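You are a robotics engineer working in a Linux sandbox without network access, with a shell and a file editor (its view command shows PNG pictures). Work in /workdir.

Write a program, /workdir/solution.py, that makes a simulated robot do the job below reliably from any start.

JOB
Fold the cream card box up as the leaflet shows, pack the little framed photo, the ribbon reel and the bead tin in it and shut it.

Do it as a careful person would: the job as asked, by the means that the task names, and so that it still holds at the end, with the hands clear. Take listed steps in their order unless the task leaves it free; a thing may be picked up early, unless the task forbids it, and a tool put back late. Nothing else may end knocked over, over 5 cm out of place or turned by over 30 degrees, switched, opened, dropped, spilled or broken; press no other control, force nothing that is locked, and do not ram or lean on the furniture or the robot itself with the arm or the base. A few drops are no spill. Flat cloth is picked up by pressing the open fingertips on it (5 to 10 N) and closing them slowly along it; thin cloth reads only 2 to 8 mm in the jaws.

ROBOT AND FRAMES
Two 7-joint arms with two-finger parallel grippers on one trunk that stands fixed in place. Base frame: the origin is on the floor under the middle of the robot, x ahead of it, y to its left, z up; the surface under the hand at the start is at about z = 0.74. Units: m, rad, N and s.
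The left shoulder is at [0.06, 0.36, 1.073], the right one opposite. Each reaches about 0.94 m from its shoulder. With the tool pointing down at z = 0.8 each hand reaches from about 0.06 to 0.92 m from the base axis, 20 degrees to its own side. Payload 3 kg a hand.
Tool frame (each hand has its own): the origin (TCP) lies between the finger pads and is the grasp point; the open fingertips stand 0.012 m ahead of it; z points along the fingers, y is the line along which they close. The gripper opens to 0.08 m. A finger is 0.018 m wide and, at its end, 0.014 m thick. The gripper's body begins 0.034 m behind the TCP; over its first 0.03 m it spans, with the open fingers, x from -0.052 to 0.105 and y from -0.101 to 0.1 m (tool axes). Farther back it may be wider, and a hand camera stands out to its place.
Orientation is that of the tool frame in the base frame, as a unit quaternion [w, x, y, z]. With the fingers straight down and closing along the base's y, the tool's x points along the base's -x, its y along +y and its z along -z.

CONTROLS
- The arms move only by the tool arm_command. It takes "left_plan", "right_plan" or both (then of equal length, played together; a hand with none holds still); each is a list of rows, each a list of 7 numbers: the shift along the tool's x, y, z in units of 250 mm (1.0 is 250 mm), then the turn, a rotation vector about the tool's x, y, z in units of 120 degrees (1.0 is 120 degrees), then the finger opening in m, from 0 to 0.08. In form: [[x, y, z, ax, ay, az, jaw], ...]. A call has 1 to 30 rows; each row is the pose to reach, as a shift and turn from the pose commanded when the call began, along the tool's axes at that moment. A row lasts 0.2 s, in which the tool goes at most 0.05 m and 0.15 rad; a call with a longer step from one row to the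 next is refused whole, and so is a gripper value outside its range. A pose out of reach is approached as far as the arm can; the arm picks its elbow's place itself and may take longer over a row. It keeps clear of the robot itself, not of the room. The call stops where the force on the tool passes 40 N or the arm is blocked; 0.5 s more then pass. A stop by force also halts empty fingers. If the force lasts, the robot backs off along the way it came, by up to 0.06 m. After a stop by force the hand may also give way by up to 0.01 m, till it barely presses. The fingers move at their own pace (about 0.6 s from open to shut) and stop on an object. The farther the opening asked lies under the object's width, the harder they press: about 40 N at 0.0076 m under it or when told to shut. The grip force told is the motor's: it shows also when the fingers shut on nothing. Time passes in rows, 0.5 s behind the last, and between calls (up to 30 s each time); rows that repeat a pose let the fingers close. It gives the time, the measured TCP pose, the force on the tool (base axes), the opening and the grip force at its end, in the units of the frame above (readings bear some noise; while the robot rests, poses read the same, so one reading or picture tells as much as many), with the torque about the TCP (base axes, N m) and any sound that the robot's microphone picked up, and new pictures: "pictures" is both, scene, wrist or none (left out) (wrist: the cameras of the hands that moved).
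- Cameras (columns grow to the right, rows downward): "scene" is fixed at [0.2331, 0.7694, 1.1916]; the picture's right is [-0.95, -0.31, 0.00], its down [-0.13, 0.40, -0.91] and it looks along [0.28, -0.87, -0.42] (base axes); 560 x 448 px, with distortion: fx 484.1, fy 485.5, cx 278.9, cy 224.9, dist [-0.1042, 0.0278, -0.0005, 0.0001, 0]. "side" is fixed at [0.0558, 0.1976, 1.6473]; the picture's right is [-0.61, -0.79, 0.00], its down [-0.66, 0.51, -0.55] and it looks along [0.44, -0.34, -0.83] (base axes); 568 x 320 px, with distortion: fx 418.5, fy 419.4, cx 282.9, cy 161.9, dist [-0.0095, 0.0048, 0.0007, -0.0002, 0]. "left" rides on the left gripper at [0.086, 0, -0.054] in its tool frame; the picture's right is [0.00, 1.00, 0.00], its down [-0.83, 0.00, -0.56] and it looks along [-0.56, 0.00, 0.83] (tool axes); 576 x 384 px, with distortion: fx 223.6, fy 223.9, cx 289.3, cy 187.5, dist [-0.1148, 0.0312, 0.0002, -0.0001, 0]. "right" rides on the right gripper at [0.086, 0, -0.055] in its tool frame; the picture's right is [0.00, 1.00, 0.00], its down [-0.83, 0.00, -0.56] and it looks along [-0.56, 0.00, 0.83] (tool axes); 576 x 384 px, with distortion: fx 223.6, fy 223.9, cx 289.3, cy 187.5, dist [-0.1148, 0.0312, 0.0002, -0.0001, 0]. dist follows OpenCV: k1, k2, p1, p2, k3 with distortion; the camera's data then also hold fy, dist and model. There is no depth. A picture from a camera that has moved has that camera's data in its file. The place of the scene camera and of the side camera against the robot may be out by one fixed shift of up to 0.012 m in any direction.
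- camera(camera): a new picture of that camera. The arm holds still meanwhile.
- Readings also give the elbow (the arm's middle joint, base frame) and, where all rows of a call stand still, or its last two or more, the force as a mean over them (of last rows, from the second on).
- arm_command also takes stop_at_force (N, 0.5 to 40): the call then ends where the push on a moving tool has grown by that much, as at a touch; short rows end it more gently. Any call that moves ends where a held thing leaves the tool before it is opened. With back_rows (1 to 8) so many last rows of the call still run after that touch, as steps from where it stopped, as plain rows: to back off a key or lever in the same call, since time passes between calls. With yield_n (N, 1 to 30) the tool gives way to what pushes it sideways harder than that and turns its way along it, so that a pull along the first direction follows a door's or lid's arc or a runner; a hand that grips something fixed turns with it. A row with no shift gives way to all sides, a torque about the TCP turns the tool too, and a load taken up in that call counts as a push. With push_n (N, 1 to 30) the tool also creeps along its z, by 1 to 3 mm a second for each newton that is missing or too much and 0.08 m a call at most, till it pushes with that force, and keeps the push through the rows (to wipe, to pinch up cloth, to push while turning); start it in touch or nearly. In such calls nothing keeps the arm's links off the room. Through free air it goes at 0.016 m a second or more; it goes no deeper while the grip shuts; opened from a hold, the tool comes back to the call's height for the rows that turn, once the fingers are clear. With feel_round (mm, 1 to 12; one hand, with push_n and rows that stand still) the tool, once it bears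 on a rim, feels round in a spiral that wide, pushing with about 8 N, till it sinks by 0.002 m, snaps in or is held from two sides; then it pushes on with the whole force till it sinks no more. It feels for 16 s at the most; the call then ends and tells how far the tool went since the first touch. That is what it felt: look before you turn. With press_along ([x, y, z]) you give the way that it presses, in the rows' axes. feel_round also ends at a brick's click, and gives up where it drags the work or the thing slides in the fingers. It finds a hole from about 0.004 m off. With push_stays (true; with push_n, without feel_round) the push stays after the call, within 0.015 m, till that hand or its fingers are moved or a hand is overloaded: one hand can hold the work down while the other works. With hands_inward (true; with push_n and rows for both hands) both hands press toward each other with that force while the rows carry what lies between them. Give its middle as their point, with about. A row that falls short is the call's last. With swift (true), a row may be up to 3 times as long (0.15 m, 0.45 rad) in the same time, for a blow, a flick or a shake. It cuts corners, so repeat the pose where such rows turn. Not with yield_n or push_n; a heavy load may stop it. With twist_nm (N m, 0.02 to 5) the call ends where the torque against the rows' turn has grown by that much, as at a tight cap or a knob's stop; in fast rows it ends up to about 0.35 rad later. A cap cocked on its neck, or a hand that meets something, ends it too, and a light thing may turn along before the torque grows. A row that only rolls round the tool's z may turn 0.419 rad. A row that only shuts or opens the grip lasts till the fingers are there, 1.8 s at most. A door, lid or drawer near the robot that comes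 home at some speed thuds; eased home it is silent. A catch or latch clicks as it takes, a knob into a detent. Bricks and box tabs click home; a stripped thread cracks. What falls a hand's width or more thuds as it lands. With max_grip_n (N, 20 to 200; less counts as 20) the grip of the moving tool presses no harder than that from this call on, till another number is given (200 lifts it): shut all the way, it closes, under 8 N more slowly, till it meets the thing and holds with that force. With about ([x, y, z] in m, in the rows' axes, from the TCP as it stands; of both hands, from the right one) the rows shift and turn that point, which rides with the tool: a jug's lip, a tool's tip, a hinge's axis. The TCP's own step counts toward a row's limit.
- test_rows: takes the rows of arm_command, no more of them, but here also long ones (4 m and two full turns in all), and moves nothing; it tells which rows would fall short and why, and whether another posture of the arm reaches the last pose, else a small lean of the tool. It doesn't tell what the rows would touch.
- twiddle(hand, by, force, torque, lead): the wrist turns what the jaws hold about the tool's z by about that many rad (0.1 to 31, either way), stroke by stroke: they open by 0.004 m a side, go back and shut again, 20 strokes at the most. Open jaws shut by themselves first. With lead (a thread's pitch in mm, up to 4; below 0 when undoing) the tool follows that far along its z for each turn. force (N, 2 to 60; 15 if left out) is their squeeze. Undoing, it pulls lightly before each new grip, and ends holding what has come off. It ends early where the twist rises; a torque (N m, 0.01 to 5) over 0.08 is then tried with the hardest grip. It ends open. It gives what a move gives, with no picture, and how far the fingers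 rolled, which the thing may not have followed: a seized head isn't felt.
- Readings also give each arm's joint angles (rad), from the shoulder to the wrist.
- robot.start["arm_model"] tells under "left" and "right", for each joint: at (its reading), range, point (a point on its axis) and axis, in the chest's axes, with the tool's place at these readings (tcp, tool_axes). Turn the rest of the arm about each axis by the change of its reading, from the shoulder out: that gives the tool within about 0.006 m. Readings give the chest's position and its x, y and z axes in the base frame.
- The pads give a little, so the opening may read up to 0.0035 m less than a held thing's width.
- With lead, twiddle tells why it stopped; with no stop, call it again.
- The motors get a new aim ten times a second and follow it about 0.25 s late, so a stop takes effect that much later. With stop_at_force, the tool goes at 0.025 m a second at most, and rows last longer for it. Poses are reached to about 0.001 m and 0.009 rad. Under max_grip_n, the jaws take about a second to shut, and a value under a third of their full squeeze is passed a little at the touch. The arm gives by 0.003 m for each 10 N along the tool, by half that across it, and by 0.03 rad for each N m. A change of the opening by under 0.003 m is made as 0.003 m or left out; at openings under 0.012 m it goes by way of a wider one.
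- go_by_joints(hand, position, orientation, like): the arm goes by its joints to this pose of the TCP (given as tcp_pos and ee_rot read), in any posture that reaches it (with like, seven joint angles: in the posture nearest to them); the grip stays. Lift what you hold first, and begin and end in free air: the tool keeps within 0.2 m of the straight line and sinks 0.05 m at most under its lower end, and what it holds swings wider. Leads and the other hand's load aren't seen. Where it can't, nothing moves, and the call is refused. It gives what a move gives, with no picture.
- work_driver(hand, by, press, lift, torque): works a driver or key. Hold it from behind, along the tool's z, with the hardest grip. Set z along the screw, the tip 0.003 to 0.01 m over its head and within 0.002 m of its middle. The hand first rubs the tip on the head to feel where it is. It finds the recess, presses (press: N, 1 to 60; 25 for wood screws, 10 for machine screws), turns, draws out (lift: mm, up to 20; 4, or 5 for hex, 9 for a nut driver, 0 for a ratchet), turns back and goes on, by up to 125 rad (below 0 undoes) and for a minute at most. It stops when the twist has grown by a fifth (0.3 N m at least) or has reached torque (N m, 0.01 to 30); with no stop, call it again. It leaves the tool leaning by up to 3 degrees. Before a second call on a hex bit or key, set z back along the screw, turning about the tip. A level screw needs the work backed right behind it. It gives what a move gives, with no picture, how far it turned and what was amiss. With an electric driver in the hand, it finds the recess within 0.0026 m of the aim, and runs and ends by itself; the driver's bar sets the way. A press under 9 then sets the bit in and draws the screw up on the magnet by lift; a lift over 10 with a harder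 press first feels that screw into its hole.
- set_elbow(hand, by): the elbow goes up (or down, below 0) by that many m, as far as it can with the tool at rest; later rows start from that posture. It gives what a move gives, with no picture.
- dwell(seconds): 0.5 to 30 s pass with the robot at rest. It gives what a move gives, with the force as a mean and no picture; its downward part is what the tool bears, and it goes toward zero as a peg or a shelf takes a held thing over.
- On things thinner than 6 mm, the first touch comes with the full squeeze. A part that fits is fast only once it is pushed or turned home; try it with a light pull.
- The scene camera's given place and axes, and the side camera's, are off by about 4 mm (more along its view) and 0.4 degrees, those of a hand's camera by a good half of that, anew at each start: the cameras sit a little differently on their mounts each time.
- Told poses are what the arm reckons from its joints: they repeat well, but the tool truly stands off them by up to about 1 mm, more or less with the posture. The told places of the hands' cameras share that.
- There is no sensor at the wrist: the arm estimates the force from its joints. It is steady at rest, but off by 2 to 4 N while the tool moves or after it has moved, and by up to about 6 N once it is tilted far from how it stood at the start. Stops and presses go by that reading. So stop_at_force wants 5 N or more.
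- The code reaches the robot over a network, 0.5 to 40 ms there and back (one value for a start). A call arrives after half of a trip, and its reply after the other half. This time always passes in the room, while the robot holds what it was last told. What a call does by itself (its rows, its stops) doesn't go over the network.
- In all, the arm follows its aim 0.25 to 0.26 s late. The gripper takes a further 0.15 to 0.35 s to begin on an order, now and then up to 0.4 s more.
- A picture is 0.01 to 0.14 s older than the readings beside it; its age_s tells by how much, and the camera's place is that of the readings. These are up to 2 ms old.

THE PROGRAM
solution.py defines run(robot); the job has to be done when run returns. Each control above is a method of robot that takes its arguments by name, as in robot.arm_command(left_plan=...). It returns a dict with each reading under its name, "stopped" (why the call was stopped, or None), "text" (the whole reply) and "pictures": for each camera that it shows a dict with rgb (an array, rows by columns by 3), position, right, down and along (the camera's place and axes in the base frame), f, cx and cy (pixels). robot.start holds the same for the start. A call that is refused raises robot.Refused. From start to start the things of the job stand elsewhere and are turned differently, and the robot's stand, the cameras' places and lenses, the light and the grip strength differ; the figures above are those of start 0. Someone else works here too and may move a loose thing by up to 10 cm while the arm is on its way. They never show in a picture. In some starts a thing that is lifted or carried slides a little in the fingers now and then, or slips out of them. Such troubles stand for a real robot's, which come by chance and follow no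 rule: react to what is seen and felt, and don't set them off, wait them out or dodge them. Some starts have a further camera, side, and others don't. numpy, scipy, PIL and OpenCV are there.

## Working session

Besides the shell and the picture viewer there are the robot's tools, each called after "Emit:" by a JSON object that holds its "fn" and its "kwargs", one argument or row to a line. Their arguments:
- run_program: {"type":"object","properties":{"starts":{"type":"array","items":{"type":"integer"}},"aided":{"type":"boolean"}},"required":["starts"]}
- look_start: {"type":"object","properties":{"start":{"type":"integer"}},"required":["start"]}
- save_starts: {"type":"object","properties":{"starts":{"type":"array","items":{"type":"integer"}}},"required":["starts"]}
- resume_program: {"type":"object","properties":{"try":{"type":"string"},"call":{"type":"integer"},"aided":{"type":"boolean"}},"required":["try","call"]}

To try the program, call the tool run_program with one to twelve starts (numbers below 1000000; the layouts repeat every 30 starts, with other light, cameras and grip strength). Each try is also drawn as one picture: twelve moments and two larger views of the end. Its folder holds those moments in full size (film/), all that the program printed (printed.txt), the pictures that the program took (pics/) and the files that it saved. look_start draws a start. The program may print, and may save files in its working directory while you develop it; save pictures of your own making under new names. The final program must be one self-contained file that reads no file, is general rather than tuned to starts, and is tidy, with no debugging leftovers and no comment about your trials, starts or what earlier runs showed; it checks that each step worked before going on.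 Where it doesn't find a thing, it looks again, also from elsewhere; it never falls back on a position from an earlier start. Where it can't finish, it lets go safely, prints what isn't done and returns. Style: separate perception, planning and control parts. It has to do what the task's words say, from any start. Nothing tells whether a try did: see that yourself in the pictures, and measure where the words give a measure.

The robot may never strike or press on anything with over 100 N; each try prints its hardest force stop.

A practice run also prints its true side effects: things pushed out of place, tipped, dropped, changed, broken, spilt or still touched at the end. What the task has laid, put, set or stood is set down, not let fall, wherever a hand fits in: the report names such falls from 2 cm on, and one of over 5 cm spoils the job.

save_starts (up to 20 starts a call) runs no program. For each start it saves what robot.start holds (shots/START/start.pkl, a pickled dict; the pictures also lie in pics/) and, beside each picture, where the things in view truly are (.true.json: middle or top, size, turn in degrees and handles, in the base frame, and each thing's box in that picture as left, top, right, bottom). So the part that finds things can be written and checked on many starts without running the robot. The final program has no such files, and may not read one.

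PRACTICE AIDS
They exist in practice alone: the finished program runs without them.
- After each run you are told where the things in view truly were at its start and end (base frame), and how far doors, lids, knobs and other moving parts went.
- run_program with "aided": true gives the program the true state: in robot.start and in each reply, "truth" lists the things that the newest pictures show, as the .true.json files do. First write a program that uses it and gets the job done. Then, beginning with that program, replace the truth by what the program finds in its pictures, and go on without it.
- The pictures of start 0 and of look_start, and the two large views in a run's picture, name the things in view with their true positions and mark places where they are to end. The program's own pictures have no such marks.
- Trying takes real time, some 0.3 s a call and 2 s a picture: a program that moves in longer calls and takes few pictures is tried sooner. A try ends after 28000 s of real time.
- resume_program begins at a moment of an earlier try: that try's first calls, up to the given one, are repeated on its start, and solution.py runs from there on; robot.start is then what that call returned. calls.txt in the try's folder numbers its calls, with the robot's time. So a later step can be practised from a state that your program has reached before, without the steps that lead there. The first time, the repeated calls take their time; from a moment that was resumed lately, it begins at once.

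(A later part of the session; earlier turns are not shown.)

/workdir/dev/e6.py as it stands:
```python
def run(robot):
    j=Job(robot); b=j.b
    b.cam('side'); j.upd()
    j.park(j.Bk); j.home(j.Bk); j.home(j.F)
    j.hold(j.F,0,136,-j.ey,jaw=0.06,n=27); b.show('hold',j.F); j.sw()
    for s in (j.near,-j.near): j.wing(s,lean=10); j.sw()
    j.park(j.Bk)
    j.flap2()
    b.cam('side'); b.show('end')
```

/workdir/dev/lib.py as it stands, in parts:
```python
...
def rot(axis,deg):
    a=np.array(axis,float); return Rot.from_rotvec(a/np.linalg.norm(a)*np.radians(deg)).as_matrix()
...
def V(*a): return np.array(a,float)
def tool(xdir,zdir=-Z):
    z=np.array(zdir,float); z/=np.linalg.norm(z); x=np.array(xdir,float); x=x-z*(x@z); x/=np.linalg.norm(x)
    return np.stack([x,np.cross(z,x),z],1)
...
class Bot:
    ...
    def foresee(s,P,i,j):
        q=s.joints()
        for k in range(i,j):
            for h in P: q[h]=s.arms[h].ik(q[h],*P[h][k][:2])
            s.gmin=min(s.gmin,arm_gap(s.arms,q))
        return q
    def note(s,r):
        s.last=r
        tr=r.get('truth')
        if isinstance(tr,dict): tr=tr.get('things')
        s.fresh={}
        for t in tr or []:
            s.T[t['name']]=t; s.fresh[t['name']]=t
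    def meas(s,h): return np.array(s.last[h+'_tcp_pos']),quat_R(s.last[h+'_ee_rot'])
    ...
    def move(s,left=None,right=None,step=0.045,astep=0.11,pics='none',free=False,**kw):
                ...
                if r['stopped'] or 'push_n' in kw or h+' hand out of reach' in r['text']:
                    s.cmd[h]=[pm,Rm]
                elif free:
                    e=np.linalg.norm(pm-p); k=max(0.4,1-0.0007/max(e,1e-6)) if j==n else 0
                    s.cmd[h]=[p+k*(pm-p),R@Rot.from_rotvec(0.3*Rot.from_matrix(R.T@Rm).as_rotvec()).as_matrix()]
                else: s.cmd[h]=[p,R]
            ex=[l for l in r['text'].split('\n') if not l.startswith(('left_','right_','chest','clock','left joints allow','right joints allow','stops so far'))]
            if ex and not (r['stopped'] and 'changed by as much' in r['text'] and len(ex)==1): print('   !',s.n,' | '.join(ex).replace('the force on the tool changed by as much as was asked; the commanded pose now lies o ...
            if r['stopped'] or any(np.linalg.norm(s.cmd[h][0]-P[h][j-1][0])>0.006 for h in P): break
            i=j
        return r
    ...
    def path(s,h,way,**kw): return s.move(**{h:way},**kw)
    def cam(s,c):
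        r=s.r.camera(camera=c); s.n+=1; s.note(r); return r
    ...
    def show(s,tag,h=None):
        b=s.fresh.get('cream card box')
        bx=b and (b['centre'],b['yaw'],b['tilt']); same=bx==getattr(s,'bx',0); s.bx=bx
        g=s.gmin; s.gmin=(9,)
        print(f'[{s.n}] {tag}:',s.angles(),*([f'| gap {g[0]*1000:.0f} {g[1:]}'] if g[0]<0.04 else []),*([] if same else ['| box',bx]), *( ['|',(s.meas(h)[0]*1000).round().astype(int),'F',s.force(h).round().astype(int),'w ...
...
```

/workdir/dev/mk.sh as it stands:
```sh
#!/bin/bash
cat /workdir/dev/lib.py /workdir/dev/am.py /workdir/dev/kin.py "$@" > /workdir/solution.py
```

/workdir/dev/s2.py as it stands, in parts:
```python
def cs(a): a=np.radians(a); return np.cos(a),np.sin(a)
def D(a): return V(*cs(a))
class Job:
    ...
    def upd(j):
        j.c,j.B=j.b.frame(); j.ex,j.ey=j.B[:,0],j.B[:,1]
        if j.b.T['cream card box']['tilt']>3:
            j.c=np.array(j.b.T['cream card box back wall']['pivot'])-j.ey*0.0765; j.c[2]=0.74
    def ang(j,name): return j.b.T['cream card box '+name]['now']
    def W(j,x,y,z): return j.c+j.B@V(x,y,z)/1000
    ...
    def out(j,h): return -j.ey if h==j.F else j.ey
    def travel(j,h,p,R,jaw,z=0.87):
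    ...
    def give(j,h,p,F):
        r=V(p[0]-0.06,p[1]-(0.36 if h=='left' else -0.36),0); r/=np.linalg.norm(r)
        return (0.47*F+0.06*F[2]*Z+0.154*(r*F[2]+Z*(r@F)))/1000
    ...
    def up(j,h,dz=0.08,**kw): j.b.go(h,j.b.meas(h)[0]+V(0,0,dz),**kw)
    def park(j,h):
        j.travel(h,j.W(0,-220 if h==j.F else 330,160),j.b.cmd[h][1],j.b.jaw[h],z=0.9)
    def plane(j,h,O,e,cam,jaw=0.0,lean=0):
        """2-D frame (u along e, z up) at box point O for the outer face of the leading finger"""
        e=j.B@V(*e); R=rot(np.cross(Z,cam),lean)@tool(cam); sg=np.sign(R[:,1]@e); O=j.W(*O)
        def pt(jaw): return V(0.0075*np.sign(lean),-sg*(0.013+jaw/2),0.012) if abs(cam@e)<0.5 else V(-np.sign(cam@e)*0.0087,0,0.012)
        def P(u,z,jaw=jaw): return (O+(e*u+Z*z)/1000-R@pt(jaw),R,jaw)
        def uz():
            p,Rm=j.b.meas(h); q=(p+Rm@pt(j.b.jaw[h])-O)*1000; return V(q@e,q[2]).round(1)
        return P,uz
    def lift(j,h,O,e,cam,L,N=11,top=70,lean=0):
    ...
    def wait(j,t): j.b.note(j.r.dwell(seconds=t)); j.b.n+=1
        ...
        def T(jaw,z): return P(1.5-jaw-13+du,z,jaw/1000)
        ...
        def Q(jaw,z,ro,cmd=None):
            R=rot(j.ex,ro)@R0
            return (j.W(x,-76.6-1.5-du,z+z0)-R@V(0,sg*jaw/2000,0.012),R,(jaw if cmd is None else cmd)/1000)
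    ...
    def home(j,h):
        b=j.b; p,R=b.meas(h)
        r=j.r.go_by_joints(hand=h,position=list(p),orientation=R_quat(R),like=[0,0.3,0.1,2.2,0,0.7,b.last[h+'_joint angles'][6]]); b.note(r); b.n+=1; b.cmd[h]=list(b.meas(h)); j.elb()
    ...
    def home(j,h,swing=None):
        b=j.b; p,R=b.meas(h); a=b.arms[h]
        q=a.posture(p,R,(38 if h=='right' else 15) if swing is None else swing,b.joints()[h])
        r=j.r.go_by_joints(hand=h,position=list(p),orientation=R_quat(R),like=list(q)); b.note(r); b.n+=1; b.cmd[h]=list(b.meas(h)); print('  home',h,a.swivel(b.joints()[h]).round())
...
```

Emit:
{"fn": "resume_program", "kwargs": {
  "try": "049_start5",
  "call": 123,
  "aided": true
}}

```text
start 5: the program crashed; ended at 305 s after 1 calls; force stops 0; side effects: gb box lid is still touched; picture: runs/051_start5/film.png
truly, at the start (base frame, m): cream card box middle [0.512, -0.013, 0.741], turned -177.0 degrees; little framed photo middle [0.645, 0.23, 0.748], turned -71.0 degrees; cream card box inside top [0.512, -0.014, 0.743], turned -177.0 degrees; ribbon reel middle [0.509, 0.235, 0.749], turned -103.0 degrees; bead tin middle [0.553, -0.365, 0.749], turned -85.0 degrees; cream card box lid middle [0.521, -0.206, 0.741], turned to 0.0 degrees (shut 90.0, open 0.0); cream card box right lid wing middle [0.422, -0.213, 0.741], turned to 0.0 degrees (shut 90.0, open 0.0); cream card box back wall middle [0.516, -0.112, 0.741], turned to -0.0 degrees (shut 90.0, open 0.0); cream card box lid flap middle [0.525, -0.295, 0.741], turned to 0.0 degrees (shut 90.0, open 0.0); cream card box right back ear middle [0.408, -0.117, 0.741], turned to 0.0 degrees (shut 90.0, open 0.0); cream card box left front ear middle [0.616, 0.094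, 0.741], turned to -0.0 degrees (shut 90.0, open 0.0); cream card box inner wall middle [0.504, 0.138, 0.741], turned to 0.0 degrees (shut 90.0, open 0.0); cream card box left lid wing middle [0.62, -0.204, 0.741], turned to 0.0 degrees (shut 90.0, open 0.0); cream card box wall top middle [0.506, 0.112, 0.741], turned to -0.0 degrees (shut 90.0, open 0.0); cream card box front wall middle [0.507, 0.086, 0.741], turned to -0.0 degrees (shut 90.0, open 0.0); cream card box left back ear middle [0.625, -0.106, 0.741], turned to 0.0 degrees (shut 90.0, open 0.0)
truly, at the end (base frame, m): cream card box middle [0.511, -0.034, 0.794], turned -177.0 degrees; little framed photo middle [0.645, 0.23, 0.748], turned -71.0 degrees; cream card box inside top [0.511, -0.036, 0.794], turned -177.0 degrees; ribbon reel middle [0.509, 0.235, 0.749], turned -103.0 degrees; bead tin middle [0.553, -0.365, 0.749], turned -85.0 degrees; cream card box lid flap middle [0.524, -0.296, 0.741], turned to 0.2 degrees (shut 90.0, open 0.0); cream card box front wall middle [0.509, 0.007, 0.863], turned to 89.4 degrees (shut 90.0, open 0.0); cream card box wall top middle [0.51, -0.011, 0.877], turned to 85.5 degrees (shut 90.0, open 0.0); cream card box inner wall middle [0.509, 0.002, 0.858], turned to 93.6 degrees (shut 90.0, open 0.0); cream card box lid middle [0.52, -0.206, 0.741], turned to -0.0 degrees (shut 90.0, open 0.0); cream card box left lid wing middle [0.619, -0.204, 0.742], turned to 0.3 degrees (shut 90.0, open 0.0); cream card box right lid wing middle [0.421, -0.214, 0.741], turned to 0.2 degrees (shut 90.0, open 0.0); cream card box right side middle [0.425, -0.053, 0.81], turned to 89.2 degrees (shut 90.0, open 0.0); cream card box left side middle [0.599, -0.045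, 0.81], turned to 89.1 degrees (shut 90.0, open 0.0); cream card box back wall middle [0.515, -0.112, 0.741], turned to 42.9 degrees (shut 90.0, open 0.0); cream card box left back ear middle [0.576, -0.099, 0.761], turned to 90.9 degrees (shut 90.0, open 0.0)
truly, parts that move: cream card box lid turns from 90 (shut) to 0 (open) degrees: 0 at the start, 0 to 0 on the way, -0 at the end; cream card box right lid wing turns from 90 (shut) to 0 (open) degrees: 0 at the start, 0 to 0.2 on the way, 0.2 at the end; cream card box back wall turns from 90 (shut) to 0 (open) degrees: -0 at the start, -0 to 42.9 on the way, 42.9 at the end; cream card box lid flap turns from 90 (shut) to 0 (open) degrees: 0 at the start, 0 to 0.2 on the way, 0.2 at the end; cream card box right back ear turns from 90 (shut) to 0 (open) degrees: 0 at the start, 0 to 0 on the way, 0 at the end; cream card box left front ear turns from 90 (shut) to 0 (open) degrees: -0 at the start, -0 to -0 on the way, -0 at the end; cream card box inner wall turns from 90 (shut) to 0 (open) degrees: 0 at the start, 0 to 93.6 on the way, 93.6 at the end; cream card box left lid wing turns from 90 (shut) to 0 (open) degrees: 0 at the start, 0 to 0.3 on the way, 0.3 at the end
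Traceback (most recent call last):
  File "solution.py", line 396, in run
    j.park(j.Bk); j.home(j.Bk); j.home(j.F)
    ~~~~~~^^^^^^
  File "solution.py", line 193, in park
    j.travel(h,j.W(0,-220 if h==j.F else 330,160),j.b.cmd[h][1],j.b.jaw[h],z=0.9)
    ~~~~~~~~^^^^^^^^^^^^^^^^^^^^^^^^^^^^^^^^^^^^^^^^^^^^^^^^^^^^^^^^^^^^^^^^^^^^^
  File "solution.py", line 179, in travel
    b.path(h,way+[(V(p[0],p[1],z),R,jaw),(p+Z*0.012,R,jaw),(p+Z*0.004,R,jaw),(p,R,jaw)],free=True)
    ~~~~~~^^^^^^^^^^^^^^^^^^^^^^^^^^^^^^^^^^^^^^^^^^^^^^^^^^^^^^^^^^^^^^^^^^^^^^^^^^^^^^^^^^^^^^^^
  File "solution.py", line 91, in path
    def path(s,h,way,**kw): return s.move(**{h:way},**kw)
                                   ~~~~~~^^^^^^^^^^^^^^^^
  File "solution.py", line 70, in move
    q=s.foresee(P,i,j)
  File "solution.py", line 26, in foresee
    q=s.joints()
  File "solution.py", line 24, in joints
    def joints(s): return {h:np.array(s.last[h+'_joint angles']) for h in s.cmd}
                                      ~~~~~~^^^^^^^^^^^^^^^^^^^
KeyError: 'left_joint angles'
```

```bash
cd /workdir; python3 - <<'E'
s=open('dev/lib.py').read()
s=s.replace("""    def note(s,r):
        s.last=r
""","""    def note(s,r):
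        s.last={**s.last,**r}
""")
open('dev/lib.py','w').write(s)
E
sh dev/mk.sh dev/s2.py dev/e6.py
```

```text
(no output)
```

Emit:
{"fn": "resume_program", "kwargs": {
  "try": "049_start5",
  "call": 122,
  "aided": true
}}

```text
start 5: the program ran to its end; ended at 399 s after 33 calls; force stops 1, the hardest at 42 N; side effects: gb box lid is still touched; picture: runs/052_start5/film.png
truly, at the start (base frame, m): cream card box middle [0.512, -0.013, 0.741], turned -177.0 degrees; little framed photo middle [0.645, 0.23, 0.748], turned -71.0 degrees; cream card box inside top [0.512, -0.014, 0.743], turned -177.0 degrees; ribbon reel middle [0.509, 0.235, 0.749], turned -103.0 degrees; bead tin middle [0.553, -0.365, 0.749], turned -85.0 degrees; cream card box lid middle [0.521, -0.206, 0.741], turned to 0.0 degrees (shut 90.0, open 0.0); cream card box right lid wing middle [0.422, -0.213, 0.741], turned to 0.0 degrees (shut 90.0, open 0.0); cream card box back wall middle [0.516, -0.112, 0.741], turned to -0.0 degrees (shut 90.0, open 0.0); cream card box lid flap middle [0.525, -0.295, 0.741], turned to 0.0 degrees (shut 90.0, open 0.0); cream card box right back ear middle [0.408, -0.117, 0.741], turned to 0.0 degrees (shut 90.0, open 0.0); cream card box left front ear middle [0.616, 0.094, 0.741], turned to -0.0 degrees (shut 90.0, open 0.0); cream card box inner wall middle [0.504, 0.138, 0.741], turned to 0.0 degrees (shut 90.0, open 0.0); cream card box left lid wing middle [0.62, -0.204, 0.741], turned to 0.0 degrees (shut 90.0, open 0.0); cream card box wall top middle [0.506, 0.112, 0.741], turned to -0.0 degrees (shut 90.0, open 0.0); cream card box front wall middle [0.507, 0.086, 0.741], turned to -0.0 degrees (shut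 90.0, open 0.0); cream card box left back ear middle [0.625, -0.106, 0.741], turned to 0.0 degrees (shut 90.0, open 0.0)
truly, at the end (base frame, m): cream card box middle [0.511, -0.034, 0.793], turned -178.0 degrees; little framed photo middle [0.645, 0.23, 0.748], turned -71.0 degrees; cream card box inside top [0.512, -0.036, 0.793], turned -178.0 degrees; ribbon reel middle [0.509, 0.235, 0.749], turned -103.0 degrees; bead tin middle [0.554, -0.365, 0.749], turned -86.0 degrees; cream card box back wall middle [0.515, -0.113, 0.741], turned to 42.2 degrees (shut 90.0, open 0.0); cream card box lid middle [0.519, -0.207, 0.741], turned to 0.0 degrees (shut 90.0, open 0.0); cream card box lid flap middle [0.522, -0.297, 0.742], turned to 0.7 degrees (shut 90.0, open 0.0); cream card box left back ear middle [0.576, -0.101, 0.761], turned to 90.8 degrees (shut 90.0, open 0.0); cream card box right back ear middle [0.453, -0.105, 0.761], turned to 92.3 degrees (shut 90.0, open 0.0); cream card box left lid wing middle [0.6, -0.207, 0.759], turned to 93.7 degrees (shut 90.0, open 0.0); cream card box right lid wing middle [0.438, -0.213, 0.759], turned to 93.8 degrees (shut 90.0, open 0.0); cream card box left side middle [0.599, -0.046, 0.81], turned to 89.0 degrees (shut 90.0, open 0.0); cream card box right side middle [0.425, -0.053, 0.81], turned to 89.1 degrees (shut 90.0, open 0.0); cream card box inner wall middle [0.51, 0.002, 0.857], turned to 93.6 degrees (shut 90.0, open 0.0); cream card box wall top middle [0.51, -0.01, 0.876], turned to 85.5 degrees (shut 90.0, open 0.0)
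truly, parts that move: cream card box lid turns from 90 (shut) to 0 (open) degrees: 0 at the start, -0.1 to 1.9 on the way, 0 at the end; cream card box right lid wing turns from 90 (shut) to 0 (open) degrees: 0 at the start, 0 to 157.8 on the way, 93.8 at the end; cream card box back wall turns from 90 (shut) to 0 (open) degrees: -0 at the start, -0 to 91.5 on the way, 42.2 at the end; cream card box lid flap turns from 90 (shut) to 0 (open) degrees: 0 at the start, -0.1 to 0.8 on the way, 0.7 at the end; cream card box right back ear turns from 90 (shut) to 0 (open) degrees: 0 at the start, 0 to 93.2 on the way, 92.3 at the end; cream card box left front ear turns from 90 (shut) to 0 (open) degrees: -0 at the start, -0 to -0 on the way, -0 at the end; cream card box inner wall turns from 90 (shut) to 0 (open) degrees: 0 at the start, 0 to 93.6 on the way, 93.6 at the end; cream card box left lid wing turns from 90 (shut) to 0 (open) degrees: 0 at the start, 0 to 157.7 on the way, 93.7 at the end
  home right 37.0
  home left 14.0
  hold [0.  0.2 1.8] [ 0.4 -0.4 14.8] [-1.1  1.6 25.4] [ -0.  135.7  15.3]
[7] hold: Rs=89 Ls=89 RBe=92 LBe=91 T=86 I=94 B=43 | box ([0.511, -0.034, 0.794], -177.0, 43) | [ 517 -149  755] F [-1  2 27] w 59.7
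  swivel [np.float64(25.0), np.float64(36.0)]
  edge 0.6 [36.9  1.8] [-12.5  -3.   -1.6]
[12] lift [15.5 33.6]: Rs=89 Ls=89 RBe=92 LBe=91 T=86 I=94 B=43 Rw=64 | gap 27 (17, 18) | [ 412 -253  787] F [-8 -2  5] w 0.0
[13] peak: Rs=89 Ls=89 RBe=92 LBe=91 T=86 I=94 B=43 Rw=158 | gap 23 (17, 18) | [ 454 -250  767] F [-5  0  2] w 0.0
[14] held: Rs=89 Ls=89 RBe=92 LBe=91 T=86 I=94 B=43 Rw=158 | [ 454 -251  767] F [-4  0  2] w 0.0
[15] folded: Rs=89 Ls=89 RBe=92 LBe=91 T=86 I=94 B=43 Rw=94 | gap 24 (19, 17)
  swivel [np.float64(25.0), np.float64(25.0)]
  edge 0.5 [36.6  0.6] [9.6 0.2 0.6]
[20] lift [13.9 33.5]: Rs=89 Ls=89 RBe=92 LBe=91 T=86 I=94 B=43 Rw=94 Lw=64 | gap 27 (11, 3) | box ([0.511, -0.034, 0.794], -178.0, 43) | [ 631 -243  787] F [ 7 -2  4] w 0.0
[21] peak: Rs=89 Ls=89 RBe=92 LBe=91 T=86 I=94 B=43 Rw=94 Lw=156 | gap 23 (17, 26) | [ 589 -244  768] F [3 0 2] w 0.0
[22] held: Rs=89 Ls=89 RBe=92 LBe=91 T=86 I=94 B=43 Rw=94 Lw=158 | [ 588 -244  767] F [1 0 2] w 0.0
[23] folded: Rs=89 Ls=89 RBe=92 LBe=91 T=86 I=94 B=43 Rw=94 Lw=94 | gap 23 (27, 17)
  swivel [np.float64(25.0), np.float64(43.0)]
  edge 0.3 [37.2  0.9] [-1.8 -6.6  1. ]
[29] lift [13.2 32.6]: Rs=89 Ls=89 RBe=92 LBe=91 T=86 I=94 B=43 Rw=94 Lw=94 | gap 31 (11, 3) | [ 524 -300  785] F [-1  0 -1] w 0.0
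   ! 30 stopped in row 5 (right hand): the force on the tool passed its limit at 42 N (the readings are from after the stop); the commanded pose is now the measured one
[30] peak: Rs=89 Ls=89 RBe=92 LBe=91 T=86 I=94 B=42 Rw=94 Lw=94 | gap 8 (17, 17) | box ([0.512, -0.034, 0.793], -178.0, 42) | [ 527 -334  770] F [0 2 1] w 0.3
[31] held: Rs=89 Ls=89 RBe=92 LBe=91 T=86 I=94 B=42 Rw=94 Lw=94 | [ 527 -334  770] F [-2  2  4] w 0.0
[32] folded: Rs=89 Ls=89 RBe=92 LBe=91 T=86 I=94 B=42 Rw=94 Lw=94 | gap 16 (17, 17) | box ([0.511, -0.034, 0.793], -178.0, 42)
[33] end: Rs=89 Ls=89 RBe=92 LBe=91 T=86 I=94 B=42 Rw=94 Lw=94
```

```bash
cd /workdir; cat >> dev/s2.py <<'E'
    def flap2(j,pk=128,x=40):
        b=j.b; h=j.Bk; L=37.4; O=(x*j.near,264.6,0); e=(0,1,0); cam=j.near*j.ex
        du,z0=j.lift(h,O,e,cam,L)
        P,uz=j.plane(h,O,e,cam)
        def A(a,r=None):
            r=r or np.interp(a,[105,140],[L-13.5,L-4.5]); C,S=cs(a); u=du+r*C+1.5*S+max(0,105-a)*0.07
            return P(u,z0+1.5+r*S-1.5*C,max(0,2*(20-u))/1000)
        b.path(h,[P(du+18,L+12),P(du+L+8,L),P(du+L+8,8),A(20)]+[A(a) for a in np.linspace(20,pk,14)[1:]]+[A(pk)]*3); b.show('peak',h)
        j.wait(8); b.show('held',h)
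        p,R,jw=A(pk); b.path(h,[(p+j.ey*0.03,R,jw),(p+j.ey*0.035+Z*0.05,R,jw)],step=0.01); b.show('flap',h)
    def untip(j,th0=43):
        b=j.b; R=tool(-j.ey)
        def Fp(th,gap=0):
            c,s=cs(th); r=55; return (j.W(0,76.5-r*c+(1.5+gap)*s,1.5+r*s+(1.5+gap)*c)-R@V(0.0087,0,0.012),R,0.0)
        def Lp(a,gap=0):
            c,s=cs(a); r=165; Q=rot(np.cross(Z,j.ey),0)@tool(j.ey); return (j.W(0,76.5+r*c-(1.5+gap)*s,1.5+r*s+(1.5+gap)*c)-Q@V(0.0087,0,0.012),Q,0.0)
        return Fp,Lp
E
cat > dev/e6.py <<'E'
def run(robot):
    j=Job(robot); b=j.b
    b.cam('side'); j.upd()
    j.park(j.Bk)
    j.flap2(); j.park(j.Bk)
    b.cam('side'); b.show('end')
    j.up(j.F,0.01); b.show('F off',j.F)
E
sh dev/mk.sh dev/s2.py dev/e6.py
```

```text
(no output)
```

Emit:
{"fn": "resume_program", "kwargs": {
  "try": "052_start5",
  "call": 145,
  "aided": true
}}

```text
start 5: the program ran to its end; ended at 411 s after 13 calls; force stops 0; side effects: gb box lid is still touched; picture: runs/053_start5/film.png
truly, at the start (base frame, m): cream card box middle [0.512, -0.013, 0.741], turned -177.0 degrees; little framed photo middle [0.645, 0.23, 0.748], turned -71.0 degrees; cream card box inside top [0.512, -0.014, 0.743], turned -177.0 degrees; ribbon reel middle [0.509, 0.235, 0.749], turned -103.0 degrees; bead tin middle [0.553, -0.365, 0.749], turned -85.0 degrees; cream card box lid middle [0.521, -0.206, 0.741], turned to 0.0 degrees (shut 90.0, open 0.0); cream card box right lid wing middle [0.422, -0.213, 0.741], turned to 0.0 degrees (shut 90.0, open 0.0); cream card box back wall middle [0.516, -0.112, 0.741], turned to -0.0 degrees (shut 90.0, open 0.0); cream card box lid flap middle [0.525, -0.295, 0.741], turned to 0.0 degrees (shut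 90.0, open 0.0); cream card box right back ear middle [0.408, -0.117, 0.741], turned to 0.0 degrees (shut 90.0, open 0.0); cream card box left front ear middle [0.616, 0.094, 0.741], turned to -0.0 degrees (shut 90.0, open 0.0); cream card box inner wall middle [0.504, 0.138, 0.741], turned to 0.0 degrees (shut 90.0, open 0.0); cream card box left lid wing middle [0.62, -0.204, 0.741], turned to 0.0 degrees (shut 90.0, open 0.0); cream card box wall top middle [0.506, 0.112, 0.741], turned to -0.0 degrees (shut 90.0, open 0.0); cream card box front wall middle [0.507, 0.086, 0.741], turned to -0.0 degrees (shut 90.0, open 0.0); cream card box left back ear middle [0.625, -0.106, 0.741], turned to 0.0 degrees (shut 90.0, open 0.0)
truly, at the end (base frame, m): cream card box middle [0.511, -0.032, 0.793], turned -178.0 degrees; little framed photo middle [0.645, 0.23, 0.748], turned -71.0 degrees; cream card box inside top [0.511, -0.035, 0.793], turned -178.0 degrees; ribbon reel middle [0.509, 0.235, 0.749], turned -103.0 degrees; bead tin middle [0.553, -0.365, 0.749], turned -85.0 degrees; cream card box back wall middle [0.514, -0.112, 0.741], turned to 42.1 degrees (shut 90.0, open 0.0); cream card box lid middle [0.518, -0.206, 0.741], turned to 0.0 degrees (shut 90.0, open 0.0); cream card box left lid wing middle [0.599, -0.205, 0.758], turned to 94.4 degrees (shut 90.0, open 0.0); cream card box right lid wing middle [0.437, -0.212, 0.759], turned to 93.7 degrees (shut 90.0, open 0.0); cream card box lid flap middle [0.521, -0.282, 0.759], turned to 74.5 degrees (shut 90.0, open 0.0); cream card box left side middle [0.599, -0.044, 0.81], turned to 89.0 degrees (shut 90.0, open 0.0); cream card box right side middle [0.425, -0.051, 0.81], turned to 89.1 degrees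 (shut 90.0, open 0.0); cream card box inner wall middle [0.51, 0.003, 0.857], turned to 93.6 degrees (shut 90.0, open 0.0); cream card box wall top middle [0.51, -0.008, 0.876], turned to 85.4 degrees (shut 90.0, open 0.0); cream card box front wall middle [0.51, 0.009, 0.861], turned to 89.4 degrees (shut 90.0, open 0.0); cardboard base middle [0.608, -0.512, 0.745], turned 70.0 degrees
truly, parts that move: cream card box lid turns from 90 (shut) to 0 (open) degrees: 0 at the start, -0.1 to 0.2 on the way, 0 at the end; cream card box right lid wing turns from 90 (shut) to 0 (open) degrees: 0 at the start, 0 to 157.6 on the way, 93.7 at the end; cream card box back wall turns from 90 (shut) to 0 (open) degrees: -0 at the start, -0 to 42.9 on the way, 42.1 at the end; cream card box lid flap turns from 90 (shut) to 0 (open) degrees: 0 at the start, -0.1 to 126.7 on the way, 74.5 at the end; cream card box right back ear turns from 90 (shut) to 0 (open) degrees: 0 at the start, 0 to 92.3 on the way, 92.2 at the end; cream card box left front ear turns from 90 (shut) to 0 (open) degrees: -0 at the start, -0 to -0 on the way, -0 at the end; cream card box inner wall turns from 90 (shut) to 0 (open) degrees: 0 at the start, 0 to 93.6 on the way, 93.6 at the end; cream card box left lid wing turns from 90 (shut) to 0 (open) degrees: 0 at the start, 0 to 158.9 on the way, 94.4 at the end
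   q off 3 [array([-1.97, -0.92,  2.27, -0.04,  1.56,  0.09, -1.14])]
  edge 0.4 [37.2  1. ] [-1.8 -7.2  2. ]
[7] lift [15.3 34.5]: Rs=89 Ls=89 RBe=92 LBe=91 T=86 I=94 B=43 Fl=66 Rw=94 Lw=94 | gap -20 (12, 3) | box ([0.512, -0.034, 0.794], -178.0, 43) | [ 480 -308  786] F [-1 -7  6] w 0.0
[8] peak: Rs=89 Ls=89 RBe=92 LBe=91 T=86 I=94 B=43 Fl=127 Rw=94 Lw=94 | gap 18 (17, 26) | [ 482 -314  778] F [ 0 -5 -1] w 72.5
[9] held: Rs=89 Ls=89 RBe=92 LBe=91 T=86 I=94 B=43 Fl=127 Rw=94 Lw=94 | [ 482 -313  779] F [ 0 -5 -1] w 72.5
[10] flap: Rs=89 Ls=89 RBe=92 LBe=91 T=86 I=94 B=43 Fl=75 Rw=94 Lw=94 | gap 28 (17, 26) | [ 483 -348  828] F [-1  0  0] w 73.1
[12] end: Rs=89 Ls=89 RBe=92 LBe=91 T=85 I=94 B=43 Fl=75 Rw=94 Lw=94
[13] F off: Rs=89 Ls=89 RBe=92 LBe=91 T=85 I=94 B=42 Fl=74 Rw=94 Lw=94 | box ([0.511, -0.032, 0.793], -178.0, 42) | [ 516 -149  756] F [ 2 -6 10] w 59.5
```

```bash
cd /workdir; python3 - <<'E'
import json,glob
d=json.load(open('shots/5/pics/000_side.true.json')); d=d['things'] if isinstance(d,dict) else d
for t in d:
    if 'cream card box ' not in t['name'] or 'inside' in t['name']: print(json.dumps(t)[:400])
E
cat >> dev/s2.py <<'E'
    def untip(j,th0=42):
        b=j.b; h=j.Bk; j.upd(); R0=tool(j.near*j.ex)
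        def G(th,jaw,up=0):
            c,s=cs(th); r=149.8; hh=41+up
            return (j.W(0,76.5-r*c+hh*s,1.5+r*s+hh*c),rot(j.ex,-th)@R0,jaw)
        j.travel(h,*G(th0,0.04,40)); b.show('over',h)
        b.path(h,[G(th0,0.04)],step=0.015,free=True); b.path(h,[G(th0,0.012)]*2+[G(th0,0.0)]*4); b.show('grip',h)
        b.path(h,[G(a,0.0) for a in np.linspace(th0,0,12)]); b.show('down',h)
        b.path(h,[G(0,0.03)]*4+[G(0,0.03,60)]); b.show('untipped',h)
    def pack(j,name,x,y,w,turn=0):
        b=j.b; t=b.T[name]; c=np.array(t['centre']); h='left' if c[1]>0 else 'right'
        sz=t['size']; a=t['yaw']+(0 if sz[0]>sz[1] else 90); d=V(*cs(a),0)
        dest=tool(-j.ey)
        if name=='ribbon reel': d=dest[:,0]
        if d@dest[:,0]<0: d=-d
        R=tool(d); p=V(c[0],c[1],0.74+0.015)
        j.travel(h,p,R,min(0.08,(w+22)/1000),z=0.95)
        b.path(h,[(p,R,(w-9)/1000)]*5); b.show('grip '+name,h)
        q=j.W(x,y,18.5)
        j.travel(h,q+Z*0.002,dest,(w-9)/1000,z=0.95 if h==j.Bk else 0.83); b.path(h,[(q,dest)]); b.show('set',h)
        b.path(h,[(q,dest,(w+4)/1000)]*4+[(q+Z*0.08,dest)]); b.show('let go',h)
    def tipat(j,h,y,z,lean,back=0,x=0):
        """closed fingertips, camera outward; the leading edge (or the point so far up the leading face) at y,z"""
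        cam=j.out(h); R=rot(np.cross(Z,cam),lean)@tool(cam)
        return (j.W(x,y,z)-R@V(-0.0087,0,0.012-back/1000),R,0.0)
    def close1(j):
        b=j.b; j.upd(); F,K=j.F,j.Bk; B0=j.ang('back wall')
        j.travel(F,*j.tipat(F,-90,38,35)); b.path(F,[j.tipat(F,-78.5,38,35)],step=0.01,free=True); b.show('stop',F)
        def onlid(psi,r=125,gap=0):
            q=V(76.5,1.5)+45.2*D(B0)+r*D(psi)+(1.5+gap)*D(psi-90); return j.tipat(K,*q,30)
        p,R,_=onlid(B0,gap=25); j.travel(K,p+j.ey*0.03,R,0.0,z=0.95); b.show('behind',K)
        b.path(K,[onlid(B0,gap=25)]+[onlid(a) for a in np.linspace(B0,110,10)]); b.show('lid up',K); j.wait(3)
        b.path(K,[onlid(a) for a in (100,90,80)]+[onlid(65,gap=10),j.tipat(K,175,60,30),j.tipat(K,160,27,30)]); b.show('low',K)
        def onwall(B,r=36,n=0):
            q=V(76.5,1.5)+r*D(B)+1.5*D(B-90); p,R,_=j.tipat(K,*q,30); return (p+j.give(K,p,-n*j.ey),R,0.0)
        b.path(K,[onwall(B0)],step=0.02); b.show('wall',K)
        for w in ((55,62,70),(77,83,90)): b.path(K,[onwall(a,n=np.interp(a,[45,90],[2,8])) for a in w]); b.show(w[-1],K)
        for ln in (15,0,-15,-27):
            p,R,_=j.tipat(K,78,np.interp(ln,[0,5],[47,37]),ln,back=np.interp(ln,[0,5],[10,0])); b.path(K,[(p+j.give(K,p,-8*j.ey),R,0.0)]); b.show(f'lean {ln}',K)
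E
cat > dev/e6.py <<'E'
def run(robot):
    j=Job(robot); b=j.b
    b.cam('side'); j.upd()
    j.up(j.F,0.2); j.park(j.F); j.untip(); j.park(j.Bk); b.cam('side'); j.upd()
    j.pack('little framed photo',-30,-19,54); j.pack('ribbon reel',24,33,50); j.park(j.F); j.pack('bead tin',37,-26,42); j.park(j.Bk)
    b.cam('side'); b.show('packed'); j.home(j.F,20); j.home(j.Bk)
E
sh dev/mk.sh dev/s2.py dev/e6.py
```

```text
{"name": "cream card box", "centre": [0.512, -0.013, 0.741], "size": [0.173, 0.153, 0.003], "yaw": -177.0, "tilt": 0, "foot_top_z": [0.74, 0.743], "box": [267, 150, 342, 211]}
{"name": "little framed photo", "centre": [0.645, 0.23, 0.748], "size": [0.054, 0.074, 0.017], "yaw": -71.0, "tilt": 0, "foot_top_z": [0.74, 0.757], "box": [371, 144, 398, 166]}
{"name": "cream card box inside", "top": [0.512, -0.014, 0.743], "size": [0.146, 0.116], "yaw": -177.0}
{"name": "ribbon reel", "centre": [0.509, 0.235, 0.749], "size": [0.05, 0.05, 0.018], "yaw": -103.0, "tilt": 0, "foot_top_z": [0.74, 0.758], "box": [343, 126, 359, 141]}
{"name": "bead tin", "centre": [0.553, -0.365, 0.749], "size": [0.062, 0.042, 0.018], "yaw": -85.0, "tilt": 0, "foot_top_z": [0.74, 0.758], "box": [210, 255, 240, 286]}
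```

Emit:
{"fn": "resume_program", "kwargs": {
  "try": "053_start5",
  "call": 158,
  "aided": true
}}

```text
start 5: the program ran to its end; ended at 473 s after 30 calls; force stops 5, the hardest at 53 N; side effects: none; picture: runs/054_start5/film.png
truly, at the start (base frame, m): cream card box middle [0.512, -0.013, 0.741], turned -177.0 degrees; little framed photo middle [0.645, 0.23, 0.748], turned -71.0 degrees; cream card box inside top [0.512, -0.014, 0.743], turned -177.0 degrees; ribbon reel middle [0.509, 0.235, 0.749], turned -103.0 degrees; bead tin middle [0.553, -0.365, 0.749], turned -85.0 degrees; cream card box lid middle [0.521, -0.206, 0.741], turned to 0.0 degrees (shut 90.0, open 0.0); cream card box right lid wing middle [0.422, -0.213, 0.741], turned to 0.0 degrees (shut 90.0, open 0.0); cream card box back wall middle [0.516, -0.112, 0.741], turned to -0.0 degrees (shut 90.0, open 0.0); cream card box lid flap middle [0.525, -0.295, 0.741], turned to 0.0 degrees (shut 90.0, open 0.0); cream card box right back ear middle [0.408, -0.117, 0.741], turned to 0.0 degrees (shut 90.0, open 0.0); cream card box left front ear middle [0.616, 0.094, 0.741], turned to -0.0 degrees (shut 90.0, open 0.0); cream card box inner wall middle [0.504, 0.138, 0.741], turned to 0.0 degrees (shut 90.0, open 0.0); cream card box left lid wing middle [0.62, -0.204, 0.741], turned to 0.0 degrees (shut 90.0, open 0.0); cream card box wall top middle [0.506, 0.112, 0.741], turned to -0.0 degrees (shut 90.0, open 0.0); cream card box front wall middle [0.507, 0.086, 0.741], turned to -0.0 degrees (shut 90.0, open 0.0); cream card box left back ear middle [0.625, -0.106, 0.741], turned to 0.0 degrees (shut 90.0, open 0.0)
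truly, at the end (base frame, m): cream card box middle [0.525, -0.134, 0.741], turned -177.0 degrees; little framed photo middle [0.531, 0.188, 0.767], turned 44.0 degrees; cream card box inside top [0.525, -0.136, 0.743], turned -177.0 degrees; ribbon reel middle [0.493, 0.24, 0.749], turned -112.0 degrees; bead tin middle [0.539, -0.379, 0.749], turned -85.0 degrees; cream card box lid flap middle [0.538, -0.36, 0.866], turned to 69.3 degrees (shut 90.0, open 0.0); cream card box lid middle [0.535, -0.306, 0.808], turned to -1.2 degrees (shut 90.0, open 0.0); cream card box right lid wing middle [0.454, -0.303, 0.824], turned to 93.7 degrees (shut 90.0, open 0.0); cream card box left lid wing middle [0.616, -0.294, 0.824], turned to 92.0 degrees (shut 90.0, open 0.0); cream card box back wall middle [0.53, -0.229, 0.755], turned to 35.5 degrees (shut 90.0, open 0.0); cream card box right back ear middle [0.468, -0.21, 0.764], turned to 92.2 degrees (shut 90.0, open 0.0); cream card box left back ear middle [0.59, -0.203, 0.764], turned to 90.7 degrees (shut 90.0, open 0.0); cardboard base middle [0.608, -0.512, 0.745], turned 70.0 degrees; cream card box right side middle [0.438, -0.139, 0.764], turned to 89.1 degrees (shut 90.0, open 0.0); cream card box left side middle [0.611, -0.129, 0.764], turned to 89.0 degrees (shut 90.0, open 0.0); cream card box wall top middle [0.52, -0.06, 0.787], turned to 84.8 degrees (shut 90.0, open 0.0)
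truly, parts that move: cream card box lid turns from 90 (shut) to 0 (open) degrees: 0 at the start, -1.2 to 0.2 on the way, -1.2 at the end; cream card box right lid wing turns from 90 (shut) to 0 (open) degrees: 0 at the start, 0 to 93.7 on the way, 93.7 at the end; cream card box back wall turns from 90 (shut) to 0 (open) degrees: -0 at the start, -0 to 42.7 on the way, 35.5 at the end; cream card box lid flap turns from 90 (shut) to 0 (open) degrees: 0 at the start, -0.1 to 126.7 on the way, 69.3 at the end; cream card box right back ear turns from 90 (shut) to 0 (open) degrees: 0 at the start, 0 to 92.3 on the way, 92.2 at the end; cream card box left front ear turns from 90 (shut) to 0 (open) degrees: -0 at the start, -0 to -0 on the way, -0 at the end; cream card box inner wall turns from 90 (shut) to 0 (open) degrees: 0 at the start, 0 to 95.1 on the way, 94.3 at the end; cream card box left lid wing turns from 90 (shut) to 0 (open) degrees: 0 at the start, 0 to 94.5 on the way, 92 at the end
-73 (10, 13) | [533 202 829] F [ 1 -1  1] w 57.5
   ! 16 stopped in row 3 (right hand): the force on the tool passed its limit at 53 N (the readings are from after the stop) (hand on the other arm); the commanded pose is now the measured one
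   ! 17 stopped in row 5 (left hand): the force on the tool passed its limit at 50 N (the readings are from after the stop); the commanded pose is now the measured one
[17] grip ribbon reel: Rs=89 Ls=89 RBe=92 LBe=91 F=89 T=85 I=94 B=40 Rw=94 Lw=94 | gap -6 (17, 26) | [515 230 771] F [0 0 6] w 40.6
   q off 18 [array([ 0.5 ,  0.47, -0.08, -0.55, -0.21,  0.14,  0.53])]
   ! 18 left hand out of reach, approached as far as the arm can: row 6 (row 6: the arm would meet the other arm; short by 0.042 m and 0.0 rad)
   q off 19 [array([ 0.52,  0.47, -0.1 , -0.55, -0.19,  0.13,  0.52])]
   ! 19 left hand out of reach, approached as far as the arm can: row 1 (row 1: the arm would meet the other arm; short by 0.043 m and 0.0 rad)
[19] set: Rs=89 Ls=89 RBe=92 LBe=91 F=89 T=85 I=94 B=40 Rw=94 Lw=94 | gap -76 (3, 14) | [478 205 829] F [0 0 1] w 40.6
   q off 20 [array([ 0.45,  0.29,  0.  , -0.5 , -0.1 ,  0.25,  0.46])]
   ! 20 left hand out of reach, approached as far as the arm can: row 1 (row 1: the arm would meet the other arm; short by 0.043 m and 0.0 rad)
[20] let go: Rs=89 Ls=89 RBe=92 LBe=91 F=89 T=85 I=94 B=40 Rw=94 Lw=94 | gap -71 (3, 14) | [478 205 829] F [0 0 1] w 53.6
   ! 21 left hand out of reach, approached as far as the arm can: row 2 (row 2: the arm would meet the other arm; short by 0.004 m and 0.0 rad)
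   ! 22 stopped in row 24 (right hand): the force on the tool passed its limit at 44 N (the readings are from after the stop); the commanded pose is now the measured one
   ! 23 stopped in row 3 (right hand): the force on the tool passed its limit at 52 N (the readings are from after the stop); the commanded pose is now the measured one
[23] grip bead tin: Rs=89 Ls=89 F=89 T=85 I=94 B=40 Fl=74 Rw=94 Lw=94 | gap -9 (17, 26) | [ 559 -360  770] F [ 0 -1  5] w 56.3
   q off 24 [array([-0.44, -0.09,  0.4 ,  0.03, -0.53, -0.09,  0.36])]
[25] set: Rs=89 Ls=89 RBe=92 LBe=91 F=89 T=85 I=94 B=40 Rw=94 Lw=94 | gap 27 (17, 16) | [472  13 758] F [-1 -1 -1] w 32.6
[26] let go: Rs=89 Ls=89 RBe=92 LBe=91 F=89 T=85 I=94 B=40 Rw=94 Lw=94 | [471  13 838] F [-1  0  0] w 45.6
[28] packed: Rs=89 Ls=89 RBe=92 LBe=91 T=85 B=38 Fl=70 Rw=94 Lw=94 | gap 28 (17, 16) | box ([0.525, -0.134, 0.742], -177.0, 1)
  home left 20.0
  home right 22.0
```

```bash
cd /workdir; cut -c1-260 runs/054_start5/printed.txt | head -16
```

```text
[4] over: Rs=89 Ls=89 RBe=92 LBe=91 F=89 T=85 I=94 B=42 Rw=94 Lw=94 | gap 38 (17, 27) | box ([0.511, -0.032, 0.793], -178.0, 42) | [510 -30 903] F [-1  0  0] w 40.0
[6] grip: Rs=89 Ls=89 RBe=92 LBe=91 F=90 T=86 I=95 B=42 Rw=94 Lw=94 | box ([0.511, -0.031, 0.793], -178.0, 42) | [509  -4 873] F [-2  0  0] w 9.1
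[7] down: Rs=89 Ls=89 RBe=92 LBe=91 F=90 T=86 I=95 B=40 Rw=94 Lw=94 | gap 35 (17, 27) | box ([0.511, -0.011, 0.742], -178.0, 0) | [507  62 784] F [0 0 0] w 9.1
[8] untipped: Rs=89 Ls=89 RBe=92 LBe=91 F=89 T=85 I=94 B=40 Rw=94 Lw=94 | gap -1 (17, 27) | box ([0.51, -0.011, 0.741], -178.0, 0) | [505  56 834] F [  1  -5 -16] w 30.2
   ! 9 stopped in row 3 (left hand): the force on the tool passed its limit at 40 N (the readings are from after the stop) (hand on the other arm); the commanded pose is now the measured one
[12] grip little framed photo: Rs=89 Ls=89 RBe=92 LBe=91 F=89 T=85 I=94 B=40 Rw=94 Lw=94 | gap -8 (17, 26) | [645 230 755] F [ 0 -1  2] w 53.6
   q off 13 [array([ 0.42,  0.36, -0.09, -0.4 , -0.15,  0.08,  0.41])]
   ! 13 left hand out of reach, approached as far as the arm can: row 16 (row 16: the arm would meet the other arm; short by 0.027 m and 0.0 rad)
   q off 14 [array([ 0.42,  0.37, -0.09, -0.41, -0.15,  0.07,  0.41])]
   ! 14 left hand out of reach, approached as far as the arm can: row 1 (row 1: the arm would meet the other arm; short by 0.041 m and 0.0 rad)
[14] set: Rs=89 Ls=89 RBe=92 LBe=91 F=89 T=85 I=94 B=40 Rw=94 Lw=94 | gap -74 (10, 13) | [533 202 829] F [0 0 2] w 53.6
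   q off 15 [array([ 0.35,  0.19, -0.  , -0.36, -0.06,  0.21,  0.34])]
   ! 15 left hand out of reach, approached as far as the arm can: row 1 (row 1: the arm would meet the other arm; short by 0.041 m and 0.0 rad)
[15] let go: Rs=89 Ls=89 RBe=92 LBe=91 F=89 T=85 I=94 B=40 Rw=94 Lw=94 | gap -73 (10, 13) | [533 202 829] F [ 1 -1  1] w 57.5
   ! 16 stopped in row 3 (right hand): the force on the tool passed its limit at 53 N (the readings are from after the stop) (hand on the other arm); the commanded pose is now the measured one
   ! 17 stopped in row 5 (left hand): the force on the tool passed its limit at 50 N (the readings are from after the stop); the commanded pose is now the measured one
```

View /workdir/runs/054_start5/film.png

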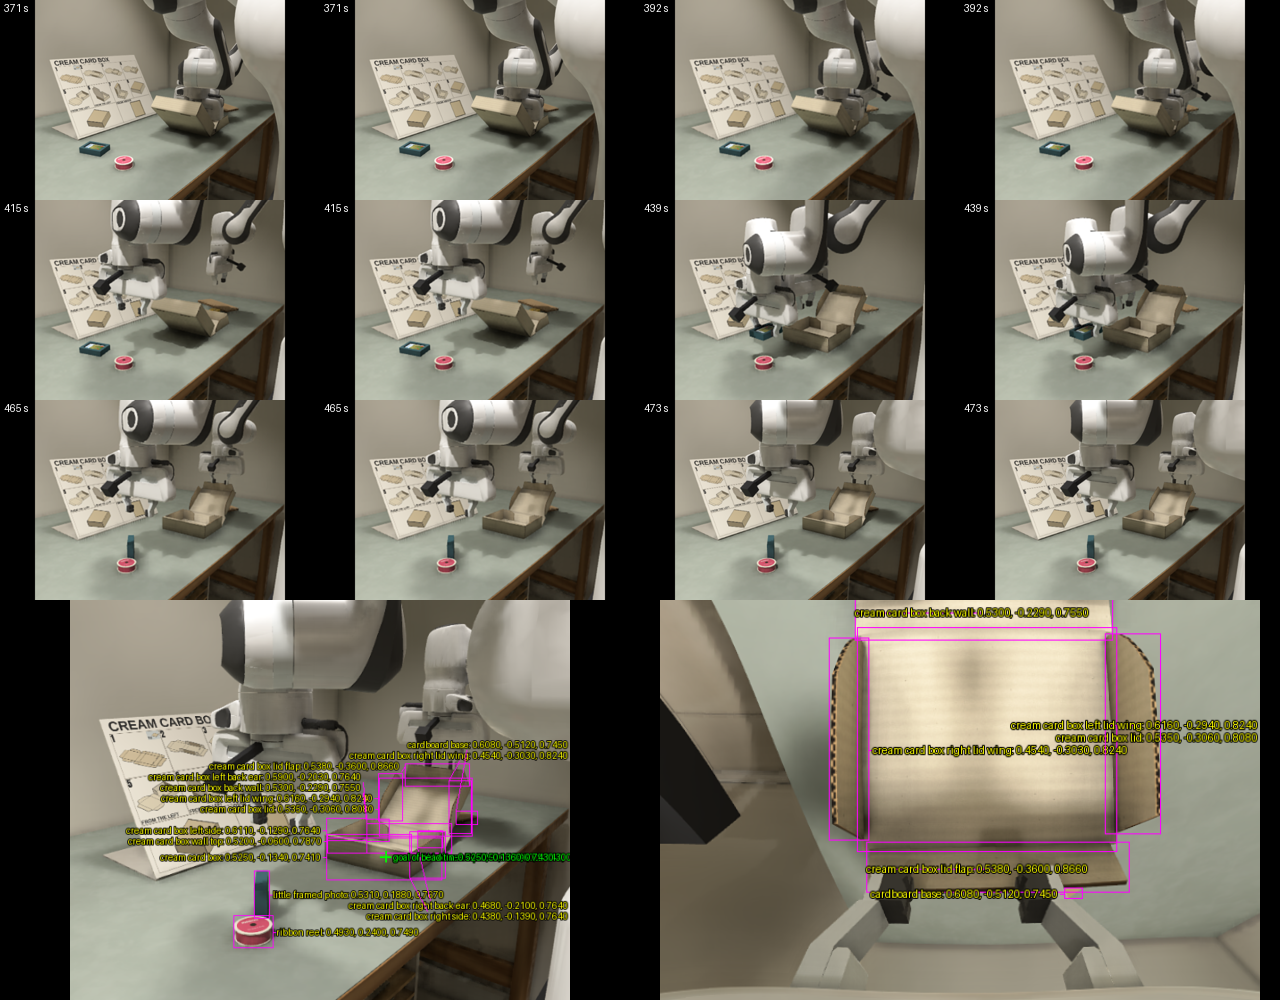

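```bash
cd /workdir; python3 - <<'E'
s=open('dev/s2.py').read()
s=s.replace("j.travel(h,j.W(0,-220 if h==j.F else 330,160),j.b.cmd[h][1],j.b.jaw[h],z=0.9)","j.travel(h,j.W(0,-310 if h==j.F else 380,220),j.b.cmd[h][1],j.b.jaw[h],z=0.96)")
open('dev/s2.py','w').write(s)
s=open('dev/lib.py').read()
s=s.replace("            q=s.foresee(P,i,j)\n","            q=s.foresee(P,i,j)\n            if s.gmin[0]<0.002: print('   GAP',s.n,s.gmin); assert s.gmin[0]>-0.025\n")
s=s.replace("            if r['stopped'] or any(","            assert 'other arm' not in r['text'] and 'passed its limit' not in r['text']\n            if r['stopped'] or any(")
open('dev/lib.py','w').write(s)
E
cat > dev/e6.py <<'E'
def run(robot):
    j=Job(robot); b=j.b
    b.cam('side'); j.upd()
    j.park(j.F); p,R=b.meas(j.Bk); b.path(j.Bk,[(p,R,0.03)]*4+[(p+Z*0.07,R,0.03)]); j.park(j.Bk); b.cam('side'); j.upd()
    j.pack('little framed photo',-30,-19,54); j.pack('ribbon reel',24,33,50); j.park(j.F); j.pack('bead tin',37,-26,42); j.park(j.Bk)
    b.cam('side'); b.show('packed')
    for n in ('little framed photo','ribbon reel','bead tin'): print(n,j.B.T@(b.T[n]['centre']-j.c),b.T[n]['yaw'])
    j.home(j.F,20); j.home(j.Bk)
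E
sh dev/mk.sh dev/s2.py dev/e6.py
```

```text
(no output)
```

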